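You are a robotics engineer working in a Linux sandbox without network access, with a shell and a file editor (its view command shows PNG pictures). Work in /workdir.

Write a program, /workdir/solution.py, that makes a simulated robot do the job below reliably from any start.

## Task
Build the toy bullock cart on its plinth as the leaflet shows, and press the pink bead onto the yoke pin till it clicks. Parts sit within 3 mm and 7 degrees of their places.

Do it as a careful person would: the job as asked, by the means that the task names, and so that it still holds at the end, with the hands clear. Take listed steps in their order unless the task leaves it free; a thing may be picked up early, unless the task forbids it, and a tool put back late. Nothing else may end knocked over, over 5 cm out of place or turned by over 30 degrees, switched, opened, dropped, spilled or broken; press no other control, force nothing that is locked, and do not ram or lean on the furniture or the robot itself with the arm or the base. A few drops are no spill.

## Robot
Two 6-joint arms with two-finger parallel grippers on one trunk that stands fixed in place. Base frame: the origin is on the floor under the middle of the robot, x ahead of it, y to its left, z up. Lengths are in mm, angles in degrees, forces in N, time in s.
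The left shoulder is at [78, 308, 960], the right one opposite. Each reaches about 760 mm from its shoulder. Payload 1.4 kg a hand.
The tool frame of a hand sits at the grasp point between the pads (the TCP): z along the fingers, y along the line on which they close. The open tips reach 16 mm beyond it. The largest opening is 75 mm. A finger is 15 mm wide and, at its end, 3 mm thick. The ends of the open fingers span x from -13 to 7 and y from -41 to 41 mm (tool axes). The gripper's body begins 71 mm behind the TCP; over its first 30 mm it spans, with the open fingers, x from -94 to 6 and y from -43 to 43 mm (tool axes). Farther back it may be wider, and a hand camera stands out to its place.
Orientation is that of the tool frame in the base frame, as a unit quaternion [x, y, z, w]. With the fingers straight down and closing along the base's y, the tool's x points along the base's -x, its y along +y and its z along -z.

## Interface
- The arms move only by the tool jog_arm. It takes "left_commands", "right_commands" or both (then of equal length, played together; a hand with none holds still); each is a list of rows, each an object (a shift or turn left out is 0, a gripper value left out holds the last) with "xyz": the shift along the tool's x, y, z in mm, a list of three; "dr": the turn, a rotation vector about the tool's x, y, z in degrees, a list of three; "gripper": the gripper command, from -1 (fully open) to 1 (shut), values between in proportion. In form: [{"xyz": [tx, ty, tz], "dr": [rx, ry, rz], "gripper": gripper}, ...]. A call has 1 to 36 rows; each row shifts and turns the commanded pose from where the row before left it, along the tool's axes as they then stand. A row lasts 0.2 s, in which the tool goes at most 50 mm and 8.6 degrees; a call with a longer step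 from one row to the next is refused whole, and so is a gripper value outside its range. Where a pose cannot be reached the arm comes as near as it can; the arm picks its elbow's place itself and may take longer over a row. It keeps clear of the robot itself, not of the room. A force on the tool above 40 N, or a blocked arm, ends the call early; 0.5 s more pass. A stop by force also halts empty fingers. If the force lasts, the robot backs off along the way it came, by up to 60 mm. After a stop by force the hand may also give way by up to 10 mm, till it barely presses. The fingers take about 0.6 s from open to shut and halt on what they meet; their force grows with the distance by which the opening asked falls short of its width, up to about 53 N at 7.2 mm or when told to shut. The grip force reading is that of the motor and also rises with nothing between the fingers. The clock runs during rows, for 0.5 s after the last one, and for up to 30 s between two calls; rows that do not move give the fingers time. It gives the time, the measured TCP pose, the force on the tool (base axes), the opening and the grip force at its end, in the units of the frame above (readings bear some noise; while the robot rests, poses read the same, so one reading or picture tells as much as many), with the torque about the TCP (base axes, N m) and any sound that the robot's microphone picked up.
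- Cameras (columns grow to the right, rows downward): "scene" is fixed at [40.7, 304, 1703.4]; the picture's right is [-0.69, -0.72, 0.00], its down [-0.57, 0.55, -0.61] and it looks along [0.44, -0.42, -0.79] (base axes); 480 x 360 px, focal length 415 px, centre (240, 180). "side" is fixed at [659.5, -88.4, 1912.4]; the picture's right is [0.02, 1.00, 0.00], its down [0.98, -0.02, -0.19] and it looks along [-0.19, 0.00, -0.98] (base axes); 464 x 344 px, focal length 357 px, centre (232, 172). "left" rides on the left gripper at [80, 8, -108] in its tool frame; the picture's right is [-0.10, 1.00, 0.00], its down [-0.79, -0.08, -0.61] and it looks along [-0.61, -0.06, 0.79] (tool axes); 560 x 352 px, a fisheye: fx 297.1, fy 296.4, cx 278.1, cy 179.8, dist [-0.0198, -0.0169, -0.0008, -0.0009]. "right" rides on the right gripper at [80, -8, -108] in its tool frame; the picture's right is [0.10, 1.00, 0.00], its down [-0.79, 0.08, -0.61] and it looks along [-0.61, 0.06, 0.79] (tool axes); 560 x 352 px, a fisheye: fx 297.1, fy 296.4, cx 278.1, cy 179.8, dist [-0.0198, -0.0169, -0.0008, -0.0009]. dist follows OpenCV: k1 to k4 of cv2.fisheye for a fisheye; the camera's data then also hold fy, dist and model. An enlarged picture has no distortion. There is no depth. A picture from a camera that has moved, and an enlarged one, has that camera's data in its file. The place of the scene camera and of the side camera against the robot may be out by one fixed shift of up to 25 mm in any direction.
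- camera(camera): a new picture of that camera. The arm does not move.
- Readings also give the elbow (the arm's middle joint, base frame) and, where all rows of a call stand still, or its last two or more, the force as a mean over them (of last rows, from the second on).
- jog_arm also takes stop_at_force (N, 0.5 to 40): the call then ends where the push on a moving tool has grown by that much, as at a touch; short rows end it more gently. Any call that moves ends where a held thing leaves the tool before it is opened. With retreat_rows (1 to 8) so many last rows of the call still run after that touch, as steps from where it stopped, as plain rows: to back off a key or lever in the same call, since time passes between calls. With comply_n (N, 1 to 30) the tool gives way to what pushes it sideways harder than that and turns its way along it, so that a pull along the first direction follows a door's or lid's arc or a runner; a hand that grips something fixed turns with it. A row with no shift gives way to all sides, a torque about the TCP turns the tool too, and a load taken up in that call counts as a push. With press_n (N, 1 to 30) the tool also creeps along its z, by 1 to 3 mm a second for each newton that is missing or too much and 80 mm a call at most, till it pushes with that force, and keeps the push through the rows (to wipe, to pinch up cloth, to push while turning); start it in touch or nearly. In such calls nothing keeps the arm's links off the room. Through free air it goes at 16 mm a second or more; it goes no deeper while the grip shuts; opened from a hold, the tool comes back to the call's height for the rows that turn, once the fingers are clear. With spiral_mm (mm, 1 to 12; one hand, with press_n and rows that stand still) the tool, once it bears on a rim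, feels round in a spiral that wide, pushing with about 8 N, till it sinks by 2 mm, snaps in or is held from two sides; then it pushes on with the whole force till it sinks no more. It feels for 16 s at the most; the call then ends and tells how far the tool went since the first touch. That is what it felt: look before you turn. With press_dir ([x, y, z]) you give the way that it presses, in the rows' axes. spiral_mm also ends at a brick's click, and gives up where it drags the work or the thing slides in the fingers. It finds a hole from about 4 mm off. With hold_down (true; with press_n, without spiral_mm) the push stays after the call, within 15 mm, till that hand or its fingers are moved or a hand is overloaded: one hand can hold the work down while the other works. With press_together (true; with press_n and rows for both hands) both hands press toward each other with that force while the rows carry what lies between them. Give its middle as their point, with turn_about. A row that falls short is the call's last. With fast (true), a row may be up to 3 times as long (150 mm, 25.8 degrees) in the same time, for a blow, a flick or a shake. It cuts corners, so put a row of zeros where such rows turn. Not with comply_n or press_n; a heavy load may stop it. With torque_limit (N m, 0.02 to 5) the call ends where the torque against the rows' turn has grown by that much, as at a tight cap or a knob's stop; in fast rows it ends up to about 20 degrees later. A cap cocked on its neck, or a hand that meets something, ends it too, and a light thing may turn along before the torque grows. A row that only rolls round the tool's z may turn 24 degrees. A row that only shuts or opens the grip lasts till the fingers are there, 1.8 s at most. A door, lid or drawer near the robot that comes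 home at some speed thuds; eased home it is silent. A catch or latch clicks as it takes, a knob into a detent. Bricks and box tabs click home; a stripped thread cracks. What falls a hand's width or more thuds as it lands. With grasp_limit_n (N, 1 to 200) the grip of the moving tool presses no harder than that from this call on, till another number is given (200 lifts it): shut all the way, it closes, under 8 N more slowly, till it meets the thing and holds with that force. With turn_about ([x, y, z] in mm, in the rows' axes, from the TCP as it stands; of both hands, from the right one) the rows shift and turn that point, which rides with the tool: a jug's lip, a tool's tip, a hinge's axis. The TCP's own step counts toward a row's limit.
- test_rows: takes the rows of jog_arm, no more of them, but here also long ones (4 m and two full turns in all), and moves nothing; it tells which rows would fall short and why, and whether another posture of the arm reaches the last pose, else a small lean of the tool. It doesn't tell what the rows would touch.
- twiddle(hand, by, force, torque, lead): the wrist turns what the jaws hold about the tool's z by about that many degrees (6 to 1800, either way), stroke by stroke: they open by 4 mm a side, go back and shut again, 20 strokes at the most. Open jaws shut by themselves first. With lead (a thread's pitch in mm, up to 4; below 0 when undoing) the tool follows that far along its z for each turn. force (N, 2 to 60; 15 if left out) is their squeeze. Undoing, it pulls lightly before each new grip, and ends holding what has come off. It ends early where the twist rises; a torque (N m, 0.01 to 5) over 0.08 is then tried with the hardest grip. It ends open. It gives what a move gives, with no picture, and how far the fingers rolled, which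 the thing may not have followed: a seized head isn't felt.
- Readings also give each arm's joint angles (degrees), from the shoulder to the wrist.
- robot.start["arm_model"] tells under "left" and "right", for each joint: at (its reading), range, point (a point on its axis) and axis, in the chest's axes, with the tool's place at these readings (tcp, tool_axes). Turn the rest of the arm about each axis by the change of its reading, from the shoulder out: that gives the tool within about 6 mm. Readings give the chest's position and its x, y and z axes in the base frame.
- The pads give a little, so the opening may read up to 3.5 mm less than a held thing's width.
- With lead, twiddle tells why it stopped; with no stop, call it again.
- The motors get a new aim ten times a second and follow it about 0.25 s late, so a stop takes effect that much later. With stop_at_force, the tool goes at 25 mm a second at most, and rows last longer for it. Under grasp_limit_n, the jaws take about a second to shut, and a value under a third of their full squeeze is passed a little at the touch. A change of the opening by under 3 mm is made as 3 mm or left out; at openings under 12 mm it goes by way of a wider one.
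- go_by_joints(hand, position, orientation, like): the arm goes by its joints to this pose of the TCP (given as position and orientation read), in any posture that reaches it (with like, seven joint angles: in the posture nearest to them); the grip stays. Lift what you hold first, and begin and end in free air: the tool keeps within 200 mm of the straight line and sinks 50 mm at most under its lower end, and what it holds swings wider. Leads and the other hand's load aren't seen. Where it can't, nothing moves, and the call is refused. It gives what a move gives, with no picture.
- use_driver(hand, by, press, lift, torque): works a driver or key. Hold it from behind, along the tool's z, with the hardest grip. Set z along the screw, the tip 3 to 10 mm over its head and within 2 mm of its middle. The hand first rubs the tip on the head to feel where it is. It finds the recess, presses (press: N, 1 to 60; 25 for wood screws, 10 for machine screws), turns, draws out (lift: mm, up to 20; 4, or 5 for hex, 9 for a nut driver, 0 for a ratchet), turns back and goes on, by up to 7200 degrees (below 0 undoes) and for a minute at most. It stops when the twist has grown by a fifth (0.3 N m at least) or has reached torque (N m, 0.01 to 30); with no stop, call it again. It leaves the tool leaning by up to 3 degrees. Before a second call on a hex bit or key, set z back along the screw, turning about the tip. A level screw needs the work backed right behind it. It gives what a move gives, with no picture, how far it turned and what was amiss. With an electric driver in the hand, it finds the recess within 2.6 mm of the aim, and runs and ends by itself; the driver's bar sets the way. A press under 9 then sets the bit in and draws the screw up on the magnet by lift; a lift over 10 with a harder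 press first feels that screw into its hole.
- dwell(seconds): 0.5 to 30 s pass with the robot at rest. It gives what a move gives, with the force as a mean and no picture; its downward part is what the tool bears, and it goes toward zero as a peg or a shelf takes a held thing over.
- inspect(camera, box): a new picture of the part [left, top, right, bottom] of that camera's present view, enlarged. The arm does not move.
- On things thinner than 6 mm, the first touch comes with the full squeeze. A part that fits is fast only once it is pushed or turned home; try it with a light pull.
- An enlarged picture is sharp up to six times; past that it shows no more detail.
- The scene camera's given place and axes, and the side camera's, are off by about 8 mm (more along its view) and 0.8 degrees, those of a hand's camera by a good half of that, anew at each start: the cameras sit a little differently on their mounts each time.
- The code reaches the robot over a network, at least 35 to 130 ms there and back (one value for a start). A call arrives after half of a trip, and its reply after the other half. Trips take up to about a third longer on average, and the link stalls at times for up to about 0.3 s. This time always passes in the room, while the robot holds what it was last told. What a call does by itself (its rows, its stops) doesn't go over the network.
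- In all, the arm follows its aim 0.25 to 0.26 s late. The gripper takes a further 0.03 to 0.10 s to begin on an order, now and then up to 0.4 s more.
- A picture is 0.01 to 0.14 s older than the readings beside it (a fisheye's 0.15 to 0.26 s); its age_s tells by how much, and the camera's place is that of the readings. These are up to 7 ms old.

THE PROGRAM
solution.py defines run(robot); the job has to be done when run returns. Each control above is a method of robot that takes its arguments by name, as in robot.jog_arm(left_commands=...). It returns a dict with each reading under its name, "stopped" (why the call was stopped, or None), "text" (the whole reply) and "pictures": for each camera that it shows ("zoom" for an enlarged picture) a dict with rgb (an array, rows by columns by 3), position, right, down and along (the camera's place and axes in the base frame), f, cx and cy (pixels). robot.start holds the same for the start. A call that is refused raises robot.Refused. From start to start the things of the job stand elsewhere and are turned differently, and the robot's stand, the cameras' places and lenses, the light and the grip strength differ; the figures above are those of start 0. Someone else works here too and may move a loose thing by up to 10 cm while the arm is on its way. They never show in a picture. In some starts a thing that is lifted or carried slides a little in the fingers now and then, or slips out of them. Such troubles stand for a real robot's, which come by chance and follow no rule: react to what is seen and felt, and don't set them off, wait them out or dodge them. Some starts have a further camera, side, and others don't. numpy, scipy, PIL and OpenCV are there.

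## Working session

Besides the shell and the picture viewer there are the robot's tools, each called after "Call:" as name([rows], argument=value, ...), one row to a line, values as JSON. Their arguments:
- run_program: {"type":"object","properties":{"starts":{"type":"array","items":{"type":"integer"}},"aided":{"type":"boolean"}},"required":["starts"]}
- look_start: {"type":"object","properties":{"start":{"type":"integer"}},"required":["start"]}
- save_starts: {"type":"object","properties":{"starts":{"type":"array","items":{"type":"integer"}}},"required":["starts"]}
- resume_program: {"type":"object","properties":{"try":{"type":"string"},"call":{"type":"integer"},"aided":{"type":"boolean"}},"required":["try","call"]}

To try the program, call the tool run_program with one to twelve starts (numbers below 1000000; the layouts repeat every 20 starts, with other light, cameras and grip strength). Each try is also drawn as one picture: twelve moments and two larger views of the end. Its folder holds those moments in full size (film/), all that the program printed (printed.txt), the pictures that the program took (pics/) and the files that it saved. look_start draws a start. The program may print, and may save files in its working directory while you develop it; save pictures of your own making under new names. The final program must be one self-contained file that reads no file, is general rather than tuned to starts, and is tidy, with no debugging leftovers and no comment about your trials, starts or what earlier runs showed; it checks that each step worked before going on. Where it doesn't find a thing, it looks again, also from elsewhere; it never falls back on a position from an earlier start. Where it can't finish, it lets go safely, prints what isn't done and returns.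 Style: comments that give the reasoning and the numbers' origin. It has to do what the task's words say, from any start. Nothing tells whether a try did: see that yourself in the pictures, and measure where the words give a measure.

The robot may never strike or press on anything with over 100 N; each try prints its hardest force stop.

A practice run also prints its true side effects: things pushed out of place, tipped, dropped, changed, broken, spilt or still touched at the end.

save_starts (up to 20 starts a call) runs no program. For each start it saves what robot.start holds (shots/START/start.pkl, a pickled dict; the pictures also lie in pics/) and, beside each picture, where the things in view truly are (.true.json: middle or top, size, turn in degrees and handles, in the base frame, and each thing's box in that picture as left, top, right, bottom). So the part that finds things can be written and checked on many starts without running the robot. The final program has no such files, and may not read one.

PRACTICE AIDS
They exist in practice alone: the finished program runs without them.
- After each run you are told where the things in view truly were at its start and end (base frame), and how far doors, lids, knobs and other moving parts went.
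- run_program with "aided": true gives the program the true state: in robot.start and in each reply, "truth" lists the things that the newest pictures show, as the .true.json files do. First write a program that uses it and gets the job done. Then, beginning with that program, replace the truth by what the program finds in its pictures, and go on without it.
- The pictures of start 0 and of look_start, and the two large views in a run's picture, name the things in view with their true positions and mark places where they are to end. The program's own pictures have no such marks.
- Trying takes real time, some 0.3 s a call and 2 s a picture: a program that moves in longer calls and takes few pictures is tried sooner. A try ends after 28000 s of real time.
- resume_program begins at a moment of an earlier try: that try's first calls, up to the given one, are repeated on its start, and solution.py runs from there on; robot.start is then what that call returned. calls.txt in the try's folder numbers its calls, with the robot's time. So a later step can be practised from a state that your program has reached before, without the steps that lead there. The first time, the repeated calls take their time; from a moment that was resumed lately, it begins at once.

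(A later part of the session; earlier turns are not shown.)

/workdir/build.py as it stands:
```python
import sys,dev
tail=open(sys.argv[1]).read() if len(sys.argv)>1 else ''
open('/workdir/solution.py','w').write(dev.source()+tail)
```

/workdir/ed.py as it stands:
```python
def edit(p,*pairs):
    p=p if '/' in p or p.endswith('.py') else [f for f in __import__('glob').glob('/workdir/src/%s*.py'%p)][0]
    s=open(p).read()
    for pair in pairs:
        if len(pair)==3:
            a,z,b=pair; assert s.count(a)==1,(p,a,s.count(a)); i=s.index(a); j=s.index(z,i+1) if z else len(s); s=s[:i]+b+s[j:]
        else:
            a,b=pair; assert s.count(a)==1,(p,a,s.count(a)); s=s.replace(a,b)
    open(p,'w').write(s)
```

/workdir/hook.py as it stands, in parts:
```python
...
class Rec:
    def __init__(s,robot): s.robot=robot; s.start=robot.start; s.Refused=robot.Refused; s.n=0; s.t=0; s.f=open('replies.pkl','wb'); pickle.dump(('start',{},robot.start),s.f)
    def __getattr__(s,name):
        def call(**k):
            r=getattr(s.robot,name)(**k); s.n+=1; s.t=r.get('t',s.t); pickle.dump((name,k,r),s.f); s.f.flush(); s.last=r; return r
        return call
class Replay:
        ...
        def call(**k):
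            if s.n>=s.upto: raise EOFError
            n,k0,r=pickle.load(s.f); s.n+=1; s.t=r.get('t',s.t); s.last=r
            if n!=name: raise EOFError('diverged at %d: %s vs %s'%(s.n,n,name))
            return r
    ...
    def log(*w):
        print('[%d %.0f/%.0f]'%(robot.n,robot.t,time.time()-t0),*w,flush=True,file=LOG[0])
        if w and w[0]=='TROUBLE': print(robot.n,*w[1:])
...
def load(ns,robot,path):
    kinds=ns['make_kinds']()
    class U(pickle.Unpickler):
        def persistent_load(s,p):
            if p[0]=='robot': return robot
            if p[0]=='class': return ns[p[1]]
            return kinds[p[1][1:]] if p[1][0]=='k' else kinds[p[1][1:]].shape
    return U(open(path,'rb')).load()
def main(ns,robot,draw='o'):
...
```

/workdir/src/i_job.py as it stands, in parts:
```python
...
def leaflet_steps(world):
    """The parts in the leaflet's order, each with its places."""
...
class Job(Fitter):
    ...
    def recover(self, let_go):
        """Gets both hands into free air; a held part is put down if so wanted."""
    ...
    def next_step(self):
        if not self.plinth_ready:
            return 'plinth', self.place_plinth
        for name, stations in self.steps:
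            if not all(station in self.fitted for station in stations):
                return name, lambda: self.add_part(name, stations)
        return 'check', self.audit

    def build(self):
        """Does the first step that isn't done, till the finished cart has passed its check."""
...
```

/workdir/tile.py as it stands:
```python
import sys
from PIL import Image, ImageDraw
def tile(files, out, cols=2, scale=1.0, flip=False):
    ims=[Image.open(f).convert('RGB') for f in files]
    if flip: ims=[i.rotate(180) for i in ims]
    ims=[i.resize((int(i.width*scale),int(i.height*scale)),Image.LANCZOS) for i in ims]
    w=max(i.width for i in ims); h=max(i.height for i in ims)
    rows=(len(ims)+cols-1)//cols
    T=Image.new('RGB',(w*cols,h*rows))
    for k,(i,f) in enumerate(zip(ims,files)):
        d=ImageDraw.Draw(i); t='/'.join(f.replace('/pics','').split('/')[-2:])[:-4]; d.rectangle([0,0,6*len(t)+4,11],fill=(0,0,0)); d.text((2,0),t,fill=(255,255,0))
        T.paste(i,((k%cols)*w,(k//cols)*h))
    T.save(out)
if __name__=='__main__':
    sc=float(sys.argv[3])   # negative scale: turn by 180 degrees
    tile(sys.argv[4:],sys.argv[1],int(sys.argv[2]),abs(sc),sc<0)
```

```bash
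cd /workdir && cat > x4.py <<'E'


def experiment(job):
    import os, json, sys
    start = os.getcwd().split('start')[-1]
    plan = json.load(open('/workdir/plan.json'))
    plan = plan.get(start, plan.get('all', {}))
    if 'only' in plan:
        steps = {name: stations for name, stations in leaflet_steps(job.world)}
        old = dict(job.steps)
        job.steps = [(name, old.get(name, steps[name])[:count]) for name, count in plan['only']]
    job.PATIENCE = plan.get('patience', 4)
    while True:
        try:
            return job.build()
        except Trouble:
            name = job.next_step()[0]
            log('TROUBLE', 'giving up on', name)
            if name in ('plinth', 'bed', 'check') or not plan.get('skip'):
                raise
            job.steps = [step for step in job.steps if step[0] != name]
            job.recover(True)


def run(robot):
    import sys; sys.path.insert(0,'/workdir'); import hook
    hook.main(globals(),robot)
E
python - <<'E'
from ed import edit
edit('hook.py',("        def call(**k):\n            r=getattr(s.robot","        def call(**k):\n            if time.time()-s.t0>s.limit: raise TimeoutError\n            r=getattr(s.robot"),
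("s.n=0; s.t=0; s.f=open('replies.pkl','wb')","s.n=0; s.t=0; s.t0=time.time(); s.limit=json.load(open('/workdir/plan.json')).get('limit',9000); s.f=open('replies.pkl','wb')"))
E
echo '{"limit":170,"all":{"patience":2,"skip":1,"only":[["bed",1],["wheel",1],["red stake",1]]}}' > plan.json; time python fake.py x4.py 1; cut -c1-200 runs/fake_start1/log.txt | tail -70
```

```text
57 the bed does not sit right
100 the red stake does not sit right
131 audit bed
DONE fitted 3 calls 154 t 219
[92 145/48]    miss [[0.21, -0.61, 18.66]] was [[0.4, -0.2, 17.8]] [ 0.3 -0.5 -0.1] sd [0.22 0.44 0.23]
[92 145/48]       trim [[0.6, 0.3, -9.7]] [ 0.    0.    0.04 -0.77 -0.02  0.  ] False
[93 147/48]       trim [[-0.6, -0.5, -8.8]] [ 0.    0.    0.   -0.4  -0.02  0.  ] False
[94 148/48]       trim [[-2.7, -1.9, -8.9]] [0. 0. 0. 0. 0. 0.] True
[95 151/48]    stabbed [[-0.63, 0.95, -2.58]] [0. 0. 0.]
[96 151/49]     look left j0 stake 0.90 bed 0.89
[96 151/49]    miss [[0.34, 0.87, -2.7]] was [[-0.6, 1.0, -2.6]] [-0.1 -0.9 -0.1] sd [0.23 1.59 0.59]
[99 154/50]     look left j0 stake 0.88 bed 0.89
[99 154/50]    miss [[-0.23, 0.82, -2.46]] was [[-0.0, 0.0, -0.0]] [-0.1 -0.8  0. ] sd [0.3  1.08 0.4 ]
[100 154/51]     look right j0 stake 0.87 bed 0.91
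[100 154/51]    miss [[-0.98, 0.77, -2.2]] was [[-0.2, 0.8, -2.5]] [-0.2 -0.9  0. ] sd [0.23 0.31 0.2 ]
[100 154/51] TROUBLE the red stake does not sit right
[100 154/51] CHECKPOINT 100 2
[102 156/52]     look right j0 
[102 156/53]     find red stake True (array([438., -24., 829.]), array([ 0.02, -0.  ,  1.  ])) ['750 0.88 506', '572 0.79 390']
[102 156/62] pick red stake right cost 0.4 direct w 11.2 at [437. -25. 844.] z [ 0.2   0.22 -0.96] grasp [-1.  0. 37.] q [36. 41. 81. 39.  3. -8.]
[104 160/63]     look right j0 stake 0.87
[106 162/63]     look right j0 stake 0.88
[106 162/63]       trim [[0.5, -0.0, -2.2]] [-0.04  0.    0.56 -0.81  0.    0.  ] False
[107 163/63]       trim [[0.2, 0.8, -0.1]] [0. 0. 0. 0. 0. 0.] True
[107 163/63]   grasp error [-0.6  0.4  0.3] [0.1 0.2 0.2]
[108 165/63]   width 11.531982954933314
[109 167/63] fit red stake at [436. -25. 812.] z [ 0.22  0.23 -0.95] q [36. 39. 83. 37.  3. -8.]
[111 168/64]     look right j0 bed 0.89 stake 0.87
[111 168/64]    miss [[-1.05, -0.33, 32.68]] was [[-0.7, -0.7, 32.9]] [ 0.1 -0.4  0.1] sd [0.74 0.73 0.75]
[114 171/65]     look right j0 bed 0.91 stake 0.87
[114 171/65]    miss [[1.58, 1.49, 17.94]] was [[1.6, 1.5, 17.9]] [-0.   0.2 -0.4] sd [0.72 0.75 0.63]
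[115 171/66]     look left j0 bed 0.88 stake 0.89
[115 171/66]    miss [[1.96, 1.24, 18.52]] was [[1.6, 1.5, 17.9]] [ 0.1  0.3 -0.4] sd [0.71 0.59 0.21]
[115 171/66]       trim [[-1.3, 2.0, -9.5]] [ 0.    0.    0.03 -0.7   0.65  0.  ] False
[116 173/66]       trim [[-1.8, -0.6, -9.9]] [ 0.    0.65  0.   -0.29  0.    0.58] False
[117 174/66]       trim [[-2.3, -1.5, -5.5]] [ 0.01  0.    0.    0.2  -0.    0.  ] False
[118 175/66]       trim [[-1.4, -0.9, -5.4]] [0. 0. 0. 0. 0. 0.] True
[119 178/66]    stabbed [[-0.16, 0.5, -0.54]] [0. 0. 0.]
[120 178/67]     look left j0 bed 0.89 stake 0.90
[120 178/67]    miss [[0.09, 0.57, -0.68]] was [[-0.2, 0.5, -0.5]] [-0.7  0.9 -0.6] sd [0.21 1.78 1.06]
[123 181/68]     look left j0 bed 0.89 stake 0.89
[123 181/68]    miss [[0.06, 0.51, -0.27]] was [[-0.0, 0.0, -0.0]] [-0.8 -0.2  0. ] sd [0.29 1.   0.58]
[123 181/68] CHECKPOINT 123 3
[125 183/69]     look right j0 wheel 0.88 plint 0.89 bed 0.90 stake 0.86
[127 186/69]     look right j0 plint 0.92 bed 0.92
[129 187/70]     look right j0 plint 0.92 bed 0.91
[131 189/71]     look right j0 plint 0.92 bed 0.91
[131 189/71] TROUBLE audit bed
[131 189/71] CHECKPOINT 131 2
[134 196/72]     look left j0 
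[134 196/72]     find bed True (array([413., -38., 807.]), array([ 0., -0.,  1.])) ['28712 0.84 14801', '28062 0.83 13884']
[134 196/73] pick bed left cost 0.0 direct w 60.0 at [413.  39. 811.] z [-0.   -0.1  -0.99] grasp [-20.   0.   7.] q [-39.  47.  78.  49.  -4.  52.]
[136 199/73]     look left j0 bed 0.91
[138 201/74]     look left j0 bed 0.91
[138 201/74]       trim [[-0.4, -1.2, -1.6]] [ 0.    0.    0.34 -0.56 -0.42  0.  ] False
[139 202/74]       trim [[-0.5, 0.3, -0.6]] [0. 0. 0. 0. 0. 0.] True
[139 202/74]   grasp error [ 0.4 -0.5  0.5] [0.  0.6 0.3]
[140 204/74]   width 59.74140983917911
[141 206/74] fit bed at [414.  20. 805.] z [-0.01 -0.11 -0.99] q [-38.  46.  78.  50.  -5.  52.]
[143 207/75]     look left j0 plint 0.89 bed 0.90 wheel 0.12 stake 0.11
[143 207/75]    miss [[-0.62, -0.19, 32.78], [-0.62, -0.27, 32.86]] was [[-0.2, -0.2, 32.1], [-0.2, -0.2, 32.0]] [-0.1  0.   0. ] sd [0.25 0.45 0.69]
[145 208/76]     look left j0 plint 0.90 bed 0.90 wheel 0.14 stake 0.25
[145 208/76]    miss [[-0.89, -0.71, 15.37], [-0.89, -0.8, 15.45]] was [[-1.0, -0.6, 15.6], [-1.0, -0.7, 15.7]] [-0.2  0.   0. ] sd [0.21 0.41 0.54]
[145 208/76]       trim [[0.7, -0.9, -6.7], [0.8, -0.9, -6.8]] [-0.03  0.    0.   -0.75  0.    0.02] False
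[146 210/76]       trim [[-0.7, 0.2, -7.0], [-0.6, 0.2, -6.6]] [-0.03  0.    0.   -0.35  0.    0.02] False
[147 211/76]       trim [[-1.5, 1.9, -7.3], [-1.6, 1.9, -6.5]] [0. 0. 0. 0. 0. 0.] True
[148 213/76]    stabbed [[0.44, -0.25, -1.99], [0.44, -0.16, -1.5]] [0. 0. 0.]
[149 213/76]     look left j0 plint 0.86 bed 0.88
[149 213/76]    miss [[0.9, -0.51, -2.82], [0.9, -0.23, -2.23]] was [[0.4, -0.3, -2.0], [0.4, -0.2, -1.5]] [-0.5  0.3 -0.2] sd [0.22 0.4  0.51]
[152 217/77]     look left j0 plint 0.90 bed 0.90
[152 217/77]    miss [[0.16, -0.59, -1.87], [0.16, -0.39, -1.39]] was [[0.0, -0.0, 0.0], [-0.0, 0.0, -0.0]] [-0.3  0.3 -0.1] sd [0.25 0.49 0.6 ]
[152 217/77] CHECKPOINT 152 3
[154 219/78]     look left j0 plint 0.89 bed 0.88 wheel 0.85 stake 0.89
[154 219/78] DONE
real	1m18.682s
user	1m53.699s
sys	0m4.369s
```

```bash
cd /workdir && echo '{"limit":1500,"1":{"patience":2,"skip":1,"only":[["bed",1],["yellow stake",2],["red stake",4],["rail",2],["yoke",1],["bead",1]]},"3":{"patience":2,"skip":1,"only":[["bed",1],["wheel",2],["linchpin",2],["driver",1],["churn",1],["bullock",2]]}}' > plan.json; python build.py x4.py
```

```text
(no output)
```

Call:
run_program(starts=[1,3])

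```text
start 1: the program ran to its end; ended at 266 s after 151 calls; force stops 0; side effects: cart stake is still touched; picture: runs/023_start1/film.png
truly, at the start (base frame, mm): cart plinth middle [547.0, -51.0, 777.0], turned -168.0 degrees; brass linchpin middle [442.0, 191.0, 761.0], turned -15.0 degrees; cart side rail middle [550.0, -269.0, 768.0], turned -85.0 degrees; cart wheel middle [492.0, 226.0, 785.0], turned -86.0 degrees; cart wheel middle [484.0, 350.0, 785.0], turned -86.0 degrees; brass linchpin middle [537.0, 113.0, 755.0], turned -44.0 degrees; cart side rail middle [594.0, -266.0, 768.0], turned -85.0 degrees; red cart stake middle [446.0, -286.0, 777.0], turned 95.0 degrees; wooden bullock middle [702.0, -401.0, 798.0], turned -39.0 degrees; yellow cart stake middle [442.0, -236.0, 777.0], turned 95.0 degrees; red cart stake middle [450.0, -336.0, 777.0], turned 95.0 degrees; red cart stake middle [491.0, -232.0, 777.0], turned 95.0 degrees; cart bed middle [603.0, 295.0, 782.0], turned -86.0 degrees; yellow cart stake middle [500.0, -332.0, 777.0], turned 95.0 degrees; red cart stake middle [495.0, -282.0, 777.0], turned 95.0 degrees; toy milk churn middle [349.0, -358.0, 752.0], turned 55.0 degrees
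truly, at the end (base frame, mm): cart plinth middle [446.0, -59.0, 777.0], turned -82.0 degrees; brass linchpin middle [449.0, 192.0, 760.0], turned -6.0 degrees; cart side rail middle [550.0, -269.0, 768.0], turned -85.0 degrees; cart wheel middle [492.0, 226.0, 785.0], turned -86.0 degrees; cart wheel middle [484.0, 351.0, 785.0], turned -86.0 degrees; brass linchpin middle [537.0, 113.0, 755.0], turned -44.0 degrees; cart side rail middle [594.0, -266.0, 768.0], turned -85.0 degrees; red cart stake middle [446.0, -286.0, 777.0], turned 95.0 degrees; wooden bullock middle [702.0, -401.0, 798.0], turned -39.0 degrees; yellow cart stake middle [414.0, 9.0, 837.0], turned -23.0 degrees; red cart stake middle [450.0, -336.0, 777.0], turned 95.0 degrees; red cart stake middle [491.0, -232.0, 777.0], turned 95.0 degrees; cart bed middle [444.0, -44.0, 812.0], turned -82.0 degrees; yellow cart stake middle [462.0, 17.0, 902.0], turned 174.0 degrees; red cart stake middle [495.0, -282.0, 777.0], turned 95.0 degrees; toy milk churn middle [349.0, -358.0, 752.0], turned 55.0 degrees
35 the plinth slipped out of the right hand
149 the right arm does not reach
150 there is no place for the yellow stake as it is held
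150 giving up on yellow stake
FAILED Trouble('there is no place for the yellow stake as it is held') fitted 2 calls 151 t 266

start 3: the program ran to its end; ended at 731 s after 404 calls; force stops 0; side effects: cart wheel is still touched; picture: runs/023_start3/film.png
truly, at the start (base frame, mm): cart plinth middle [536.0, -126.0, 777.0], turned 179.0 degrees; brass linchpin middle [503.0, 370.0, 755.0], turned -48.0 degrees; cart side rail middle [503.0, -316.0, 768.0], turned -91.0 degrees; cart wheel middle [495.0, 156.0, 785.0], turned -90.0 degrees; cart wheel middle [495.0, 281.0, 785.0], turned -90.0 degrees; brass linchpin middle [469.0, 56.0, 755.0], turned -153.0 degrees; cart side rail middle [548.0, -317.0, 768.0], turned -91.0 degrees; red cart stake middle [398.0, -323.0, 777.0], turned 89.0 degrees; wooden bullock middle [642.0, -453.0, 798.0], turned -12.0 degrees; yellow cart stake middle [398.0, -273.0, 777.0], turned 89.0 degrees; red cart stake middle [397.0, -373.0, 777.0], turned 89.0 degrees; red cart stake middle [448.0, -273.0, 777.0], turned 89.0 degrees; cart bed middle [610.0, 218.0, 782.0], turned -90.0 degrees; yellow cart stake middle [447.0, -373.0, 777.0], turned 89.0 degrees; red cart stake middle [448.0, -323.0, 777.0], turned 89.0 degrees; toy milk churn middle [695.0, -544.0, 768.0], turned 173.0 degrees
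truly, at the end (base frame, mm): cart plinth middle [438.0, -114.0, 777.0], turned -94.0 degrees; brass linchpin middle [503.0, 370.0, 755.0], turned -48.0 degrees; cart side rail middle [507.0, -332.0, 768.0], turned -91.0 degrees; cart wheel middle [402.0, -39.0, 797.0], turned -96.0 degrees; cart wheel middle [484.0, -45.0, 801.0], turned 48.0 degrees; brass linchpin middle [513.0, 65.0, 746.0], turned 3.0 degrees; cart side rail middle [552.0, -334.0, 768.0], turned -91.0 degrees; red cart stake middle [402.0, -338.0, 777.0], turned 88.0 degrees; wooden bullock middle [645.0, -470.0, 798.0], turned -13.0 degrees; yellow cart stake middle [403.0, -288.0, 777.0], turned 88.0 degrees; red cart stake middle [401.0, -388.0, 777.0], turned 88.0 degrees; red cart stake middle [453.0, -290.0, 777.0], turned 89.0 degrees; cart bed middle [438.0, -99.0, 812.0], turned -94.0 degrees; yellow cart stake middle [451.0, -389.0, 777.0], turned 88.0 degrees; red cart stake middle [452.0, -339.0, 777.0], turned 89.0 degrees; toy milk churn middle [420.0, -443.0, 775.0], turned -164.0 degrees
69 the plinth is not where it should be
190 there is no way to take the linchpin to its place
190 there is no way to take the linchpin to its place
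190 giving up on linchpin
244 the bed is not where it should be
247 the bed is not where it should be
247 giving up on churn
305 the bullock does not sit right
358 the plinth is not where it should be
358 giving up on bullock
366 audit bed
366 audit wheel
387 the bed is not between the fingers
404 the fingers closed to 8 mm on the bed, not to 60 mm
404 giving up on bed
FAILED Trouble('the fingers closed to 8 mm on the bed, not to 60 mm') fitted 2 calls 404 t 731
```

```bash
cd /workdir; cut -c1-190 runs/023_start1/log.txt | sed -n '30,$p' | grep -v "find " | head -190
```

```text
[21 48/76]     look right j0 linch 0.01
[21 48/77] plinth to [400. -50. 740.] -90 cost 2.824408360571783
[23 51/83]     look right j0 linch 0.36
[23 51/84] pick plinth right cost 0.7 direct w 15.7 at [554. -42. 804.] z [ 0.44  0.23 -0.87] grasp [-19.   0.  64.] q [27. 57. 62. 30.  1. -2.]
[25 57/92]     look right j0 linch 0.12 plint 0.73
[27 59/96]     look right j0 plint 0.64
[27 59/96]       trim [[1.5, -1.6, -6.8]] [ 0.    0.82  0.   -0.68 -0.73  0.  ] False
[28 60/98]       trim [[0.2, -1.1, -6.0]] [ 0.    0.    1.55 -1.92 -0.39  0.  ] False
[29 62/99]       trim [[3.3, 1.0, 1.5]] [ 0.   -0.03  0.   -0.82  0.   -0.82] False
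[30 63/100]       trim [[0.1, -0.2, 0.3]] [0. 0. 0. 0. 0. 0.] True
[31 63/102]     look right j1 plint 0.60
[31 63/102]       trim [[0.2, 1.0, 0.6]] [0. 0. 0. 0. 0. 0.] True
[31 63/102]   grasp error [-0.9  0.8 -0.2] [-0.5  1.3  0.9]
[32 65/104]   width 14.8
[33 66/106] put plinth at [400. -50. 740.] up [0. 0. 1.] z [-0.13  0.5  -0.86]
[35 70/110] TROUBLE the plinth slipped out of the right hand
[35 70/110] CHECKPOINT 35 0
[35 70/110] plinth to [430. -40. 740.] -80 cost 3.099839576532773
[37 72/114]     look right j0 linch 0.27 plint 0.05
[37 72/115] pick plinth right cost 0.7 direct w 15.8 at [528. -51. 804.] z [ 0.49 -0.08 -0.87] grasp [-19.  -1.  64.] q [ 31.  54.  68.  34. -20.  35.]
[39 77/120]     look right j0 plint 0.64
[41 80/123]     look right j1 plint 0.60
[41 80/123]       trim [[2.2, 4.3, 4.6]] [ 0.    0.   -1.04  0.44  0.91  0.  ] False
[42 82/124]       trim [[1.1, 3.0, 2.4]] [ 0.    0.   -0.47  0.    0.7   0.  ] False
[43 83/125]       trim [[-0.0, 0.3, 0.4]] [0. 0. 0. 0. 0. 0.] True
[44 83/127]     look right j1 plint 0.60
[44 83/127]       trim [[0.1, 1.0, 0.5]] [0. 0. 0. 0. 0. 0.] True
[44 83/127]   grasp error [-0.2  1.  -0.4] [0.2 0.1 0.4]
[45 85/129]   width 14.8
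[46 86/131] put plinth at [430. -40. 740.] up [0. 0. 1.] z [ 0.17  0.47 -0.87]
[48 90/138]     look right j0 plint 0.71
[52 95/146]     look right j0 plint 0.80
[52 95/146] CHECKPOINT 52 0
[52 95/147] pick bed left cost 4.2 direct w 9.7 at [538. 358. 776.] z [ 0.5   0.03 -0.87] grasp [ -0. -50.  -1.] q [ 7. 43. 95. 13. -2.  4.]
[54 100/154]     look left j3 tray 0.34 bed 0.54
[56 104/160]     look left j3 tray 0.17 bed 0.51
[56 104/160]       trim [[3.4, -6.4, 2.3]] [ 0.    0.   -0.56  0.28 -2.3   0.  ] False
[57 106/163]       trim [[0.4, -2.4, 0.6]] [ 0.    0.    0.   -0.07 -0.84  0.  ] False
[58 107/166]       trim [[-1.0, -1.0, 0.1]] [0. 0. 0. 0. 0. 0.] True
[59 107/168]     look left j3 tray 0.26 bed 0.52
[59 107/168]       trim [[-1.7, 1.4, -0.1]] [0.   0.   0.   0.36 0.53 0.  ] False
[60 109/170]       trim [[-0.9, 0.5, 0.2]] [0. 0. 0. 0. 0. 0.] True
[60 109/170]   grasp error [ 0.6  0.6 -0.7] [-4.1  0.3  0.9]
[61 110/172]   width 8.7
[62 112/175] fit bed at [417.  25. 806.] z [ 0.51  0.01 -0.86] q [-47.  32. 105.  22.  24. -49.]
[65 121/193]     look left j1 tray 0.15 linch 0.35 plint 0.66 bed 0.56
[65 121/193]    miss [[-14.23, -12.56, 8.28], [-13.48, -8.1, 19.9]] was [[-5.0, -6.7, 20.2], [-5.0, -4.6, 22.8]] [-6.2  6.6 -2.1] sd [0.96 0.37 0.68]
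[68 128/209]     look left j3 tray 0.10 linch 0.40 plint 0.60 bed 0.48
[68 128/209]    miss [[-13.21, -9.12, 2.05], [-12.81, -5.55, 10.44]] was [[-11.4, -10.1, 7.6], [-11.3, -8.1, 11.9]] [-1.6  4.7 -1.9] sd [1.12 0.36 0.7 ]
[69 128/212]     look right j0 linch 0.36 plint 0.66 bed 0.77
[69 128/212]    miss [[-13.49, -9.28, 2.4], [-13.08, -6.1, 11.11]] was [[-13.2, -9.1, 2.1], [-12.8, -5.6, 10.4]] [-1.4  4.9 -1.7] sd [0.33 0.39 0.39]
[71 131/217]     look left j3 tray 0.05 linch 0.42 plint 0.61 bed 0.49
[71 131/217]    miss [[-12.57, -9.13, 2.16], [-12.24, -7.0, 10.15]] was [[-13.0, -7.1, 3.9], [-12.8, -6.1, 10.4]] [-1.9  4.5 -1.1] sd [1.01 0.35 0.64]
[72 131/220]     look right j0 linch 0.21 plint 0.68 bed 0.74
[72 131/220]    miss [[-12.9, -9.28, 2.67], [-12.54, -7.73, 11.04]] was [[-12.6, -9.1, 2.2], [-12.2, -7.0, 10.1]] [-1.8  4.7 -0.8] sd [0.29 0.38 0.36]
[74 134/226]     look left j3 tray 0.05 leafl 0.22 linch 0.42 plint 0.61 bed 0.48
[74 134/226]    miss [[-12.54, -9.1, 2.41], [-12.23, -7.36, 10.3]] was [[-13.0, -8.9, 4.3], [-12.8, -7.7, 10.4]] [-1.4  4.4 -0.9] sd [1.04 0.36 0.68]
[75 134/229]     look right j0 linch 0.20 plint 0.69 bed 0.75
[75 134/229]    miss [[-12.77, -9.09, 2.67], [-12.43, -7.9, 11.02]] was [[-12.5, -9.1, 2.4], [-12.2, -7.4, 10.3]] [-1.4  4.7 -0.6] sd [0.28 0.38 0.35]
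[77 137/234]     look left j3 tray 0.06 leafl 0.42 linch 0.41 plint 0.60 bed 0.49
[77 137/234]    miss [[-12.42, -8.77, 2.49], [-12.11, -7.52, 10.31]] was [[-12.7, -9.2, 3.9], [-12.5, -8.1, 9.3]] [-1.6  4.4 -0.6] sd [1.   0.33 0.64]
[78 137/236]     look right j0 linch 0.18 plint 0.71 bed 0.74
[78 137/236]    miss [[-12.64, -9.15, 2.97], [-12.31, -8.12, 11.11]] was [[-12.4, -8.8, 2.5], [-12.1, -7.5, 10.3]] [-1.5  4.6 -0.5] sd [0.28 0.38 0.35]
[80 140/241]     look left j3 tray 0.06 leafl 0.25 linch 0.41 plint 0.64 bed 0.51
[80 140/241]    miss [[-12.35, -9.07, 2.86], [-12.07, -7.93, 10.35]] was [[-12.7, -8.2, 5.4], [-12.6, -7.4, 9.8]] [-1.4  4.2 -0.6] sd [0.95 0.36 0.59]
[81 140/243]     look right j0 linch 0.19 plint 0.70 bed 0.73
[81 140/243]    miss [[-12.62, -9.0, 3.28], [-12.32, -8.13, 11.11]] was [[-12.4, -9.1, 2.9], [-12.1, -7.9, 10.3]] [-1.3  4.4 -0.4] sd [0.26 0.39 0.35]
[83 143/249]     look left j3 linch 0.38 plint 0.52 bed 0.48
[83 143/249]    miss [[0.14, 1.19, 19.74], [0.16, 0.99, 17.48]] was [[9.8, 6.7, 27.5], [10.0, 5.5, 21.7]] [ 0.5 -1.3  0.1] sd [1.37 0.38 0.61]
[84 143/252]     look right j3 linch 0.01 plint 0.77 bed 0.70
[84 143/252]    miss [[5.99, 4.7, 26.88], [6.16, 3.7, 21.04]] was [[0.1, 1.2, 19.7], [0.2, 1.0, 17.5]] [ 1.5 -3.2  0.6] sd [0.61 2.03 1.49]
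[86 146/257]     look left j3 plint 0.54 bed 0.48
[86 146/257]    miss [[3.01, 2.98, 23.34], [3.05, 1.94, 20.76]] was [[5.4, 1.7, 22.7], [5.4, 1.2, 19.9]] [ 0.8 -1.4  0.6] sd [0.86 0.33 0.46]
[87 146/260]     look right j0 linch 0.17 plint 0.73 bed 0.63
[87 146/260]    miss [[2.87, 1.37, 23.2], [2.9, 0.61, 21.07]] was [[3.0, 3.0, 23.3], [3.0, 1.9, 20.8]] [ 0.4 -1.2  0.4] sd [0.28 0.38 0.33]
[87 146/260]       trim [[-1.8, 2.6, -14.5], [-1.1, 2.7, -12.4]] [ 0.    1.17  0.   -0.29  0.27  0.61] False
[88 149/262]       trim [[-3.8, 3.0, -7.1], [-3.0, 3.1, -5.3]] [-0.03 -0.    0.    0.93  0.    0.41] False
[89 150/264]       trim [[-4.0, 2.4, -6.9], [-3.8, 2.4, -5.6]] [ 0.   -0.    0.    0.98 -0.33 -0.14] False
[90 152/266]       trim [[-2.6, 4.3, -6.8], [-2.7, 4.3, -4.6]] [ 0.   -0.    0.    1.    0.37  0.08] False
[91 153/269]       trim [[-2.7, 3.7, -6.6], [-2.6, 3.7, -5.0]] [ 0.   -0.    0.    0.87  0.23  0.12] False
[92 154/272]       trim [[-3.1, 3.2, -6.7], [-3.0, 3.2, -5.3]] [ 0.01 -0.    0.    0.88  0.    0.02] False
[94 156/276]     look left j3 tray 0.06 linch 0.40 plint 0.48 bed 0.47
[94 156/276]    miss [[2.09, 1.56, 14.03], [2.09, 1.52, 13.77]] was [[2.4, 1.2, 13.8], [2.4, 1.2, 13.1]] [-0.4 -0.1  0. ] sd [0.91 0.25 0.51]
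[95 156/278]     look right j1 plint 0.72 bed 0.67
[95 156/278]    miss [[2.59, 1.61, 13.81], [2.59, 1.39, 13.39]] was [[2.1, 1.6, 14.0], [2.1, 1.5, 13.8]] [ 0.2 -0.2  0.1] sd [0.43 1.17 0.88]
[95 156/278]       trim [[-2.0, 2.3, -5.1], [-1.8, 2.3, -4.7]] [ 0.04 -0.    0.    0.5   0.    0.13] False
[96 158/280]       trim [[-0.9, 0.1, -3.3], [-0.7, 0.1, -3.8]] [ 0. -0.  0.  0.  0.  0.] True
[97 160/283]    stabbed [[1.3, -0.54, 1.08], [1.31, -0.48, 2.3]] [-1.6  0.3  5.3]
[98 160/285]     look right j0 linch 0.13 plint 0.70 bed 0.71
[98 160/285]    miss [[0.59, 0.02, 1.41], [0.6, -0.16, 2.34]] was [[1.3, -0.5, 1.1], [1.3, -0.5, 2.3]] [-0.6  0.5  0.1] sd [0.49 1.53 1.17]
[99 162/288]    pushed [[1.0, 0.57, 1.12], [1.0, 0.68, 1.42]] [-3.8  1.4  8.3]
[100 162/289]     look right j0 linch 0.15 plint 0.70 bed 0.73
[100 162/289]    miss [[0.82, 0.34, 1.22], [0.83, -0.26, 2.18]] was [[1.0, 0.6, 1.1], [1.0, 0.7, 1.4]] [0.9 0.5 0.3] sd [0.49 1.57 1.2 ]
[101 163/292]    pushed [[0.48, 0.99, 1.09], [0.48, 0.3, 1.63]] [-3.8  0.   7.4]
[102 163/293]     look right j0 linch 0.15 plint 0.70 bed 0.71
[102 163/293]    miss [[0.38, 0.45, 0.89], [0.39, -0.17, 1.92]] was [[0.5, 1.0, 1.1], [0.5, 0.3, 1.6]] [1.  0.6 0.3] sd [0.49 1.58 1.2 ]
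[103 165/297]    pushed [[0.39, 0.38, 0.84], [0.39, -0.09, 1.97]] [-4.7 -0.2  6.9]
[104 165/298]     look right j0 linch 0.15 plint 0.71 bed 0.71
[104 165/298]    miss [[0.38, 0.46, 0.82], [0.39, -0.22, 1.93]] was [[0.4, 0.4, 0.8], [0.4, -0.1, 2.0]] [1.1 0.6 0.4] sd [0.49 1.58 1.2 ]
[107 169/303]     look right j0 linch 0.18 plint 0.72 bed 0.82
[107 169/303]    miss [[0.01, 0.58, 0.77], [0.02, 0.2, 1.7]] was [[-0.0, -0.0, 0.0], [0.0, 0.0, -0.0]] [0.6 0.5 0.2] sd [0.36 0.89 0.7 ]
[107 169/303] CHECKPOINT 107 1
[107 169/317] pick yellow stake right cost 0.3 direct w 11.2 at [ 431. -230.  793.] z [ 0.02  0.11 -0.99] grasp [-0. -0. 37.] q [  1.  35. 105.  38.   6. 100.]
[109 188/332]     look right j0 stake 0.79
[111 190/336]     look right j0 stake 0.81
[111 190/336]       trim [[0.3, 3.0, 0.6]] [0.   0.   0.   0.   1.01 0.36] False
[112 192/337]       trim [[-0.4, 1.1, -0.8]] [0. 0. 0. 0. 0. 0.] True
[112 192/337]   grasp error [ 0.9 -0.6  0.9] [-0.2 -0.3 -1.3]
[113 193/338]   width 10.3
[114 195/342] fit yellow stake at [402.  15. 815.] z [ 0.09 -0.06 -0.99] q [ 49.  45.  73.  60.  -6. -95.]
[117 208/364]     look right j0 stake 0.73 bed 0.77
[117 208/364]    miss [[2.64, -2.73, 31.89]] was [[-0.8, -0.3, 30.3]] [0.4 0.8 0.1] sd [0.69 0.64 1.24]
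[119 210/368]     look right j0 stake 0.74 bed 0.82
[119 210/368]    miss [[-1.78, 3.95, 21.08]] was [[-3.3, 3.2, 21.1]] [ 0.6  0.5 -0. ] sd [0.5  0.48 1.13]
[119 210/368]       trim [[-3.6, -2.3, -12.1]] [0.   0.84 0.   0.   0.34 0.99] False
[120 211/370]       trim [[-1.9, -1.6, -8.6]] [0. 0. 0. 0. 0. 0.] True
[121 214/374]    stabbed [[-0.83, -0.62, 0.43]] [-0.8 -0.6  3.1]
[122 214/376]     look right j0 stake 0.74 bed 0.82
[122 214/376]    miss [[0.38, 0.11, 1.0]] was [[-0.8, -0.6, 0.4]] [-1.4 -0.3 -0.7] sd [0.49 0.4  1.24]
[125 217/380]     look right j0 stake 0.74 bed 0.85
[125 217/380]    miss [[0.17, 0.17, 0.53]] was [[0.0, 0.0, 0.0]] [-0.3 -0.6  0. ] sd [0.41 0.35 1.05]
[125 217/380] CHECKPOINT 125 2
[125 217/386] pick yellow stake right cost 0.3 direct w 11.2 at [ 489. -324.  793.] z [ 0.22 -0.19 -0.96] grasp [-1.  1. 37.] q [-3. 41. 92. 32. -9. 34.]
[127 229/396]     look right j0 stake 0.82
[129 231/399]     look right j0 stake 0.73
[129 231/399]       trim [[-0.1, -5.3, -4.2]] [ 0.    0.61  0.   -0.45 -1.81  0.  ] False
[130 233/401]       trim [[-0.6, -3.2, -1.4]] [ 0.    0.    0.42 -0.53 -1.09  0.  ] False
[131 234/402]       trim [[1.1, -0.5, 0.5]] [0. 0. 0. 0. 0. 0.] True
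[132 234/403]     look right j0 stake 0.69
[132 234/403]       trim [[1.6, -0.3, 1.4]] [ 0.   -0.04 -0.25  0.    0.   -0.26] False
[133 236/404]       trim [[-0.4, -0.2, -0.3]] [0. 0. 0. 0. 0. 0.] True
[133 236/404]   grasp error [ 0.3 -0.4  0.2] [-0.6  0.8  0.1]
[134 237/406]   width 10.6
[135 239/409] fit yellow stake at [447.  22. 816.] z [ 0.26  0.2  -0.94] q [38. 49. 63. 49.  0. -1.]
[137 243/415]     look right j0 stake 0.78 bed 0.83
[137 243/415]    miss [[0.66, -8.24, 30.3]] was [[1.0, -4.6, 31.6]] [ 0.8 -0.5 -0.3] sd [0.71 0.85 0.92]
[140 249/426]     look right j0 stake 0.78 bed 0.82
[140 249/426]    miss [[0.76, 0.03, 20.35]] was [[0.1, 0.1, 19.8]] [ 0.2 -0.3 -0.1] sd [0.53 0.54 0.81]
[141 249/427]     look left j0 stake 0.75 bed 0.74
[141 249/427]    miss [[0.71, 0.54, 20.05]] was [[0.8, 0.0, 20.4]] [ 0.1  0.1 -0. ] sd [0.23 0.38 0.23]
[141 249/427]       trim [[-0.7, 0.7, -11.0]] [ 0.    0.75  0.   -0.58  0.    0.93] False
[142 251/429]       trim [[-2.0, -3.2, -9.4]] [ 0.    0.    0.    0.21  0.   -1.21] False
[143 252/432]       trim [[-0.9, -2.2, -9.2]] [ 0.    0.    0.   -0.08  0.   -1.16] False
[144 253/433]       trim [[-1.1, -1.2, -9.2]] [-0.02  0.    0.   -0.17 -0.01  0.  ] False
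[145 255/435]       trim [[-3.7, -2.0, -9.1]] [0.   0.   0.   0.35 0.   0.65] False
[146 256/436]       trim [[-1.9, -1.1, -8.8]] [0. 0. 0. 0. 0. 0.] True
[147 258/439]    stabbed [[-0.94, 0.71, 5.03]] [-1.  -0.6  4. ]
[148 258/441]     look left j1 stake 0.72 bed 0.62
[148 258/441]    miss [[-0.23, 1.15, 7.25]] was [[-0.9, 0.7, 5.0]] [7.3 0.9 0.3] sd [0.53 1.73 1.09]
[149 260/444] TROUBLE the right arm does not reach
[150 262/446] CHECKPOINT 150 2
[150 262/449] TROUBLE there is no place for the yellow stake as it is held
[150 262/449] TROUBLE giving up on yellow stake
Traceback (most recent call last):
  File "solution.py", line 2310, in experiment
    return job.build()
           ~~~~~~~~~^^
  File "solution.py", line 2280, in build
    if step() is True:
       ~~~~^^
  File "solution.py", line 2265, in <lambda>
    return name, lambda: self.add_part(name, stations)
                         ~~~~~~~~~~~~~^^^^^^^^^^^^^^^^
  File "solution.py", line 2221, in add_part
    station = there[0] if there else self.bring(part, free)
                                     ~~~~~~~~~~^^^^^^^^^^^^
  File "solution.py", line 2124, in bring
    raise Trouble(f'there is no place for the {part.name} as it is held')
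<run_path>.Trouble: there is no place for the yellow stake as it is held

During handling of the above exception, another exception occurred:

Traceback (most recent call last):
  File "/workdir/hook.py", line 92, in main
    try: ns.get('experiment',ns['Job'].build)(job); end='DONE'
         ~~~~~~~~~~~~~~~~~~~~~~~~~~~~~~~~~~~~^^^^^
  File "solution.py", line 2317, in experiment
    job.recover(True)
    ~~~~~~~~~~~^^^^^^
  File "solution.py", line 2258, in recover
    self.bring(hand.held, None)
    ~~~~~~~~~~^^^^^^^^^^^^^^^^^
  File "solution.py", line 2124, in bring
    raise Trouble(f'there is no place for the {part.name} as it is held')
<run_path>.Trouble: there is no place for the yellow stake as it is held
[151 266/455] FAILED Trouble('there is no place for the yellow stake as it is held')
```

View /workdir/runs/023_start1/film.png

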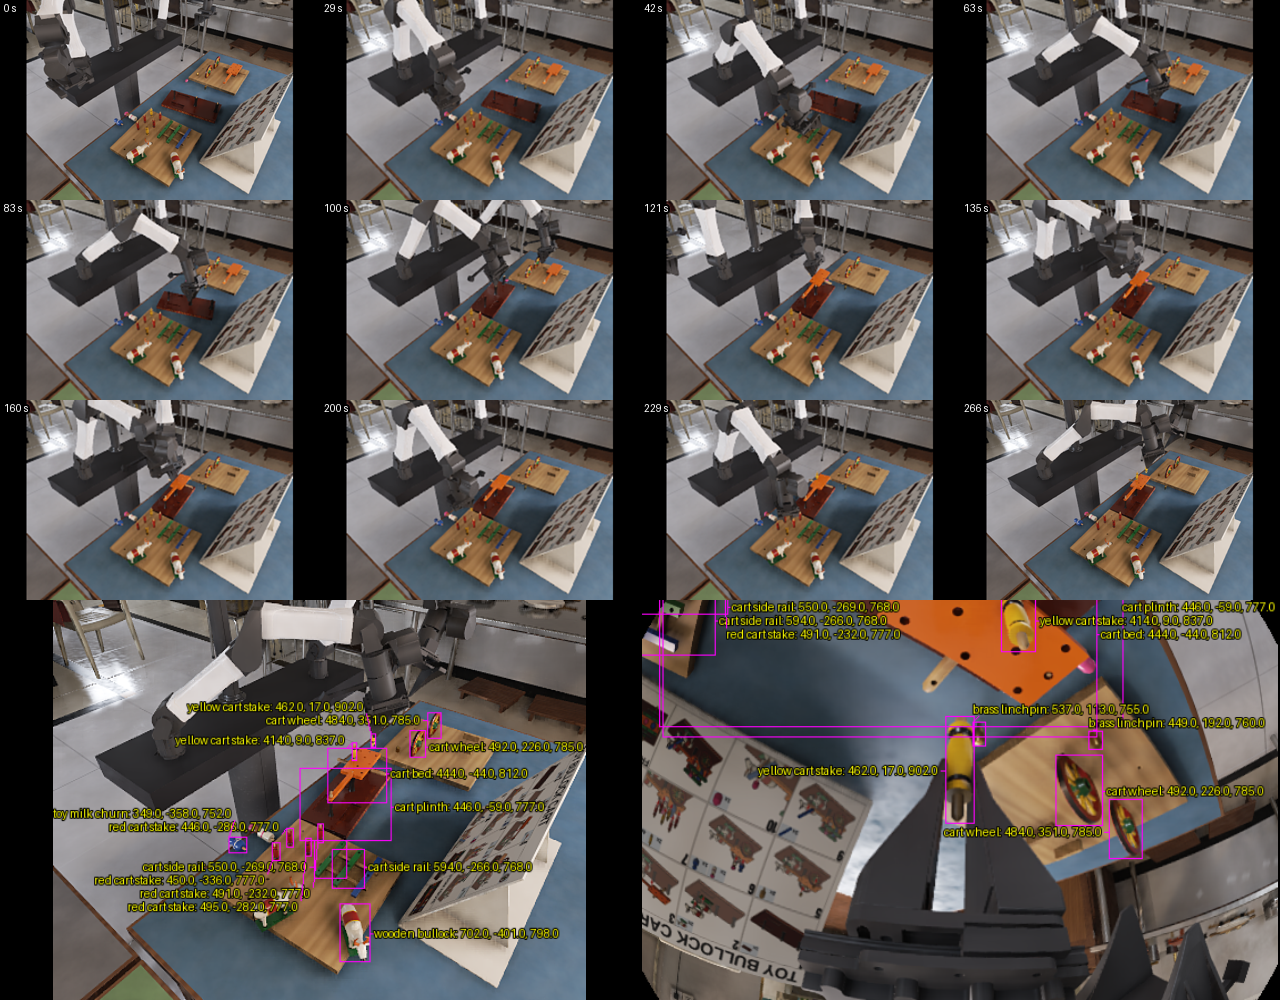

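```bash
cd /workdir && cat > rp.py <<'E'
import sys,pickle,numpy as np
run=sys.argv[1]; a,b=int(sys.argv[2]),int(sys.argv[3]); f=open('/workdir/runs/%s/replies.pkl'%run,'rb'); base=int(sys.argv[4]) if len(sys.argv)>4 else 0
for n in range(base,b+1):
    try: name,k,r=pickle.load(f)
    except EOFError: break
    if n>=a and name!='inspect' and name!='start':
        h='left' if 'left_commands' in k else 'right'; rows=k[h+'_commands']
        extra=[l for l in r['text'].split('\n') if not l.startswith(('t:','left_','right_','chest','left joints','right joints'))]
        print(n,h,len(rows),r[h+'_position'],r[h+'_joint angles'],r[h+'_ft_force'],r[h+'_grip_width'],extra)
E
python rp.py 023_start1 62 86 | cut -c1-420; python rp.py 023_start1 147 151 | cut -c1-300; python tile.py v/a.png 4 0.5 runs/023_start1/o/{0054,0059,0065,0069,0095,0107,0141,0148}.jpg
```

```text
62 left 6 [543.7, 349.6, 802.4] [-6.3, 39.8, 0.0, 95.0, 15.6, 87.6, -4.2] [0.0, -1.1, -2.7] 8.7 []
63 right 21 [121.2, -529.8, 1033.8] [-75.7, -5.5, 0.0, 96.6, 79.2, 89.1, -0.5] [1.3, -3.5, 2.0] 35.0 []
64 left 16 [370.3, 17.4, 831.5] [47.0, 29.1, 0.0, 103.7, 28.3, 112.7, 47.8] [-1.9, 1.8, 0.0] 8.7 []
66 left 7 [371.4, 15.6, 822.2] [47.6, 27.2, 0.0, 111.0, 17.7, 114.4, 48.6] [1.2, -2.6, 1.7] 8.7 []
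67 right 18 [405.1, -149.9, 955.9] [9.7, 23.6, 0.0, 86.3, 63.5, 49.0, -35.4] [-6.1, -0.1, -1.3] 74.9 []
70 left 5 [372.9, 13.8, 823.0] [47.4, 27.0, 0.0, 111.2, 17.1, 113.9, 50.2] [-0.8, -1.4, -1.6] 8.7 []
73 left 7 [372.6, 14.0, 822.6] [47.2, 26.3, 0.0, 112.7, 15.1, 113.5, 50.3] [1.6, -3.3, -0.7] 8.7 []
76 left 6 [372.8, 14.1, 822.9] [46.7, 25.6, 0.0, 114.1, 13.3, 112.2, 50.4] [-1.1, -1.3, -0.7] 8.7 []
79 left 6 [373.0, 14.3, 822.7] [46.0, 24.7, 0.0, 115.9, 10.8, 110.7, 50.4] [-2.0, -0.7, 0.9] 8.7 []
82 left 6 [390.9, -5.2, 836.5] [45.3, 24.3, 0.0, 116.1, 4.1, 108.6, 51.8] [1.6, -2.4, -2.3] 8.7 []
85 left 5 [387.7, -4.3, 834.7] [45.5, 24.9, 0.0, 114.5, 7.2, 108.6, 51.7] [-2.5, 3.7, -0.9] 8.7 []
147 right 9 [461.7, 19.0, 859.9] [38.3, 52.2, 0.0, 56.0, 53.7, 88.9, -2.1] [-1.0, -0.6, 4.0] 10.6 []
149 right 4 [462.3, 17.7, 874.8] [38.1, 52.2, 0.0, 52.7, 57.2, 88.9, -2.2] [-6.5, -4.8, -1.8] 10.6 []
150 right 4 [462.9, 18.5, 895.8] [38.2, 52.2, 0.0, 47.9, 61.8, 88.8, -2.2] [-5.9, -6.3, -0.5] 10.6 []
151 right 3 [463.3, 19.8, 919.9] [38.2, 53.2, 0.0, 40.6, 67.6, 88.8, -2.2] [-5.5, -4.1, -1.0] 10.6 []
```

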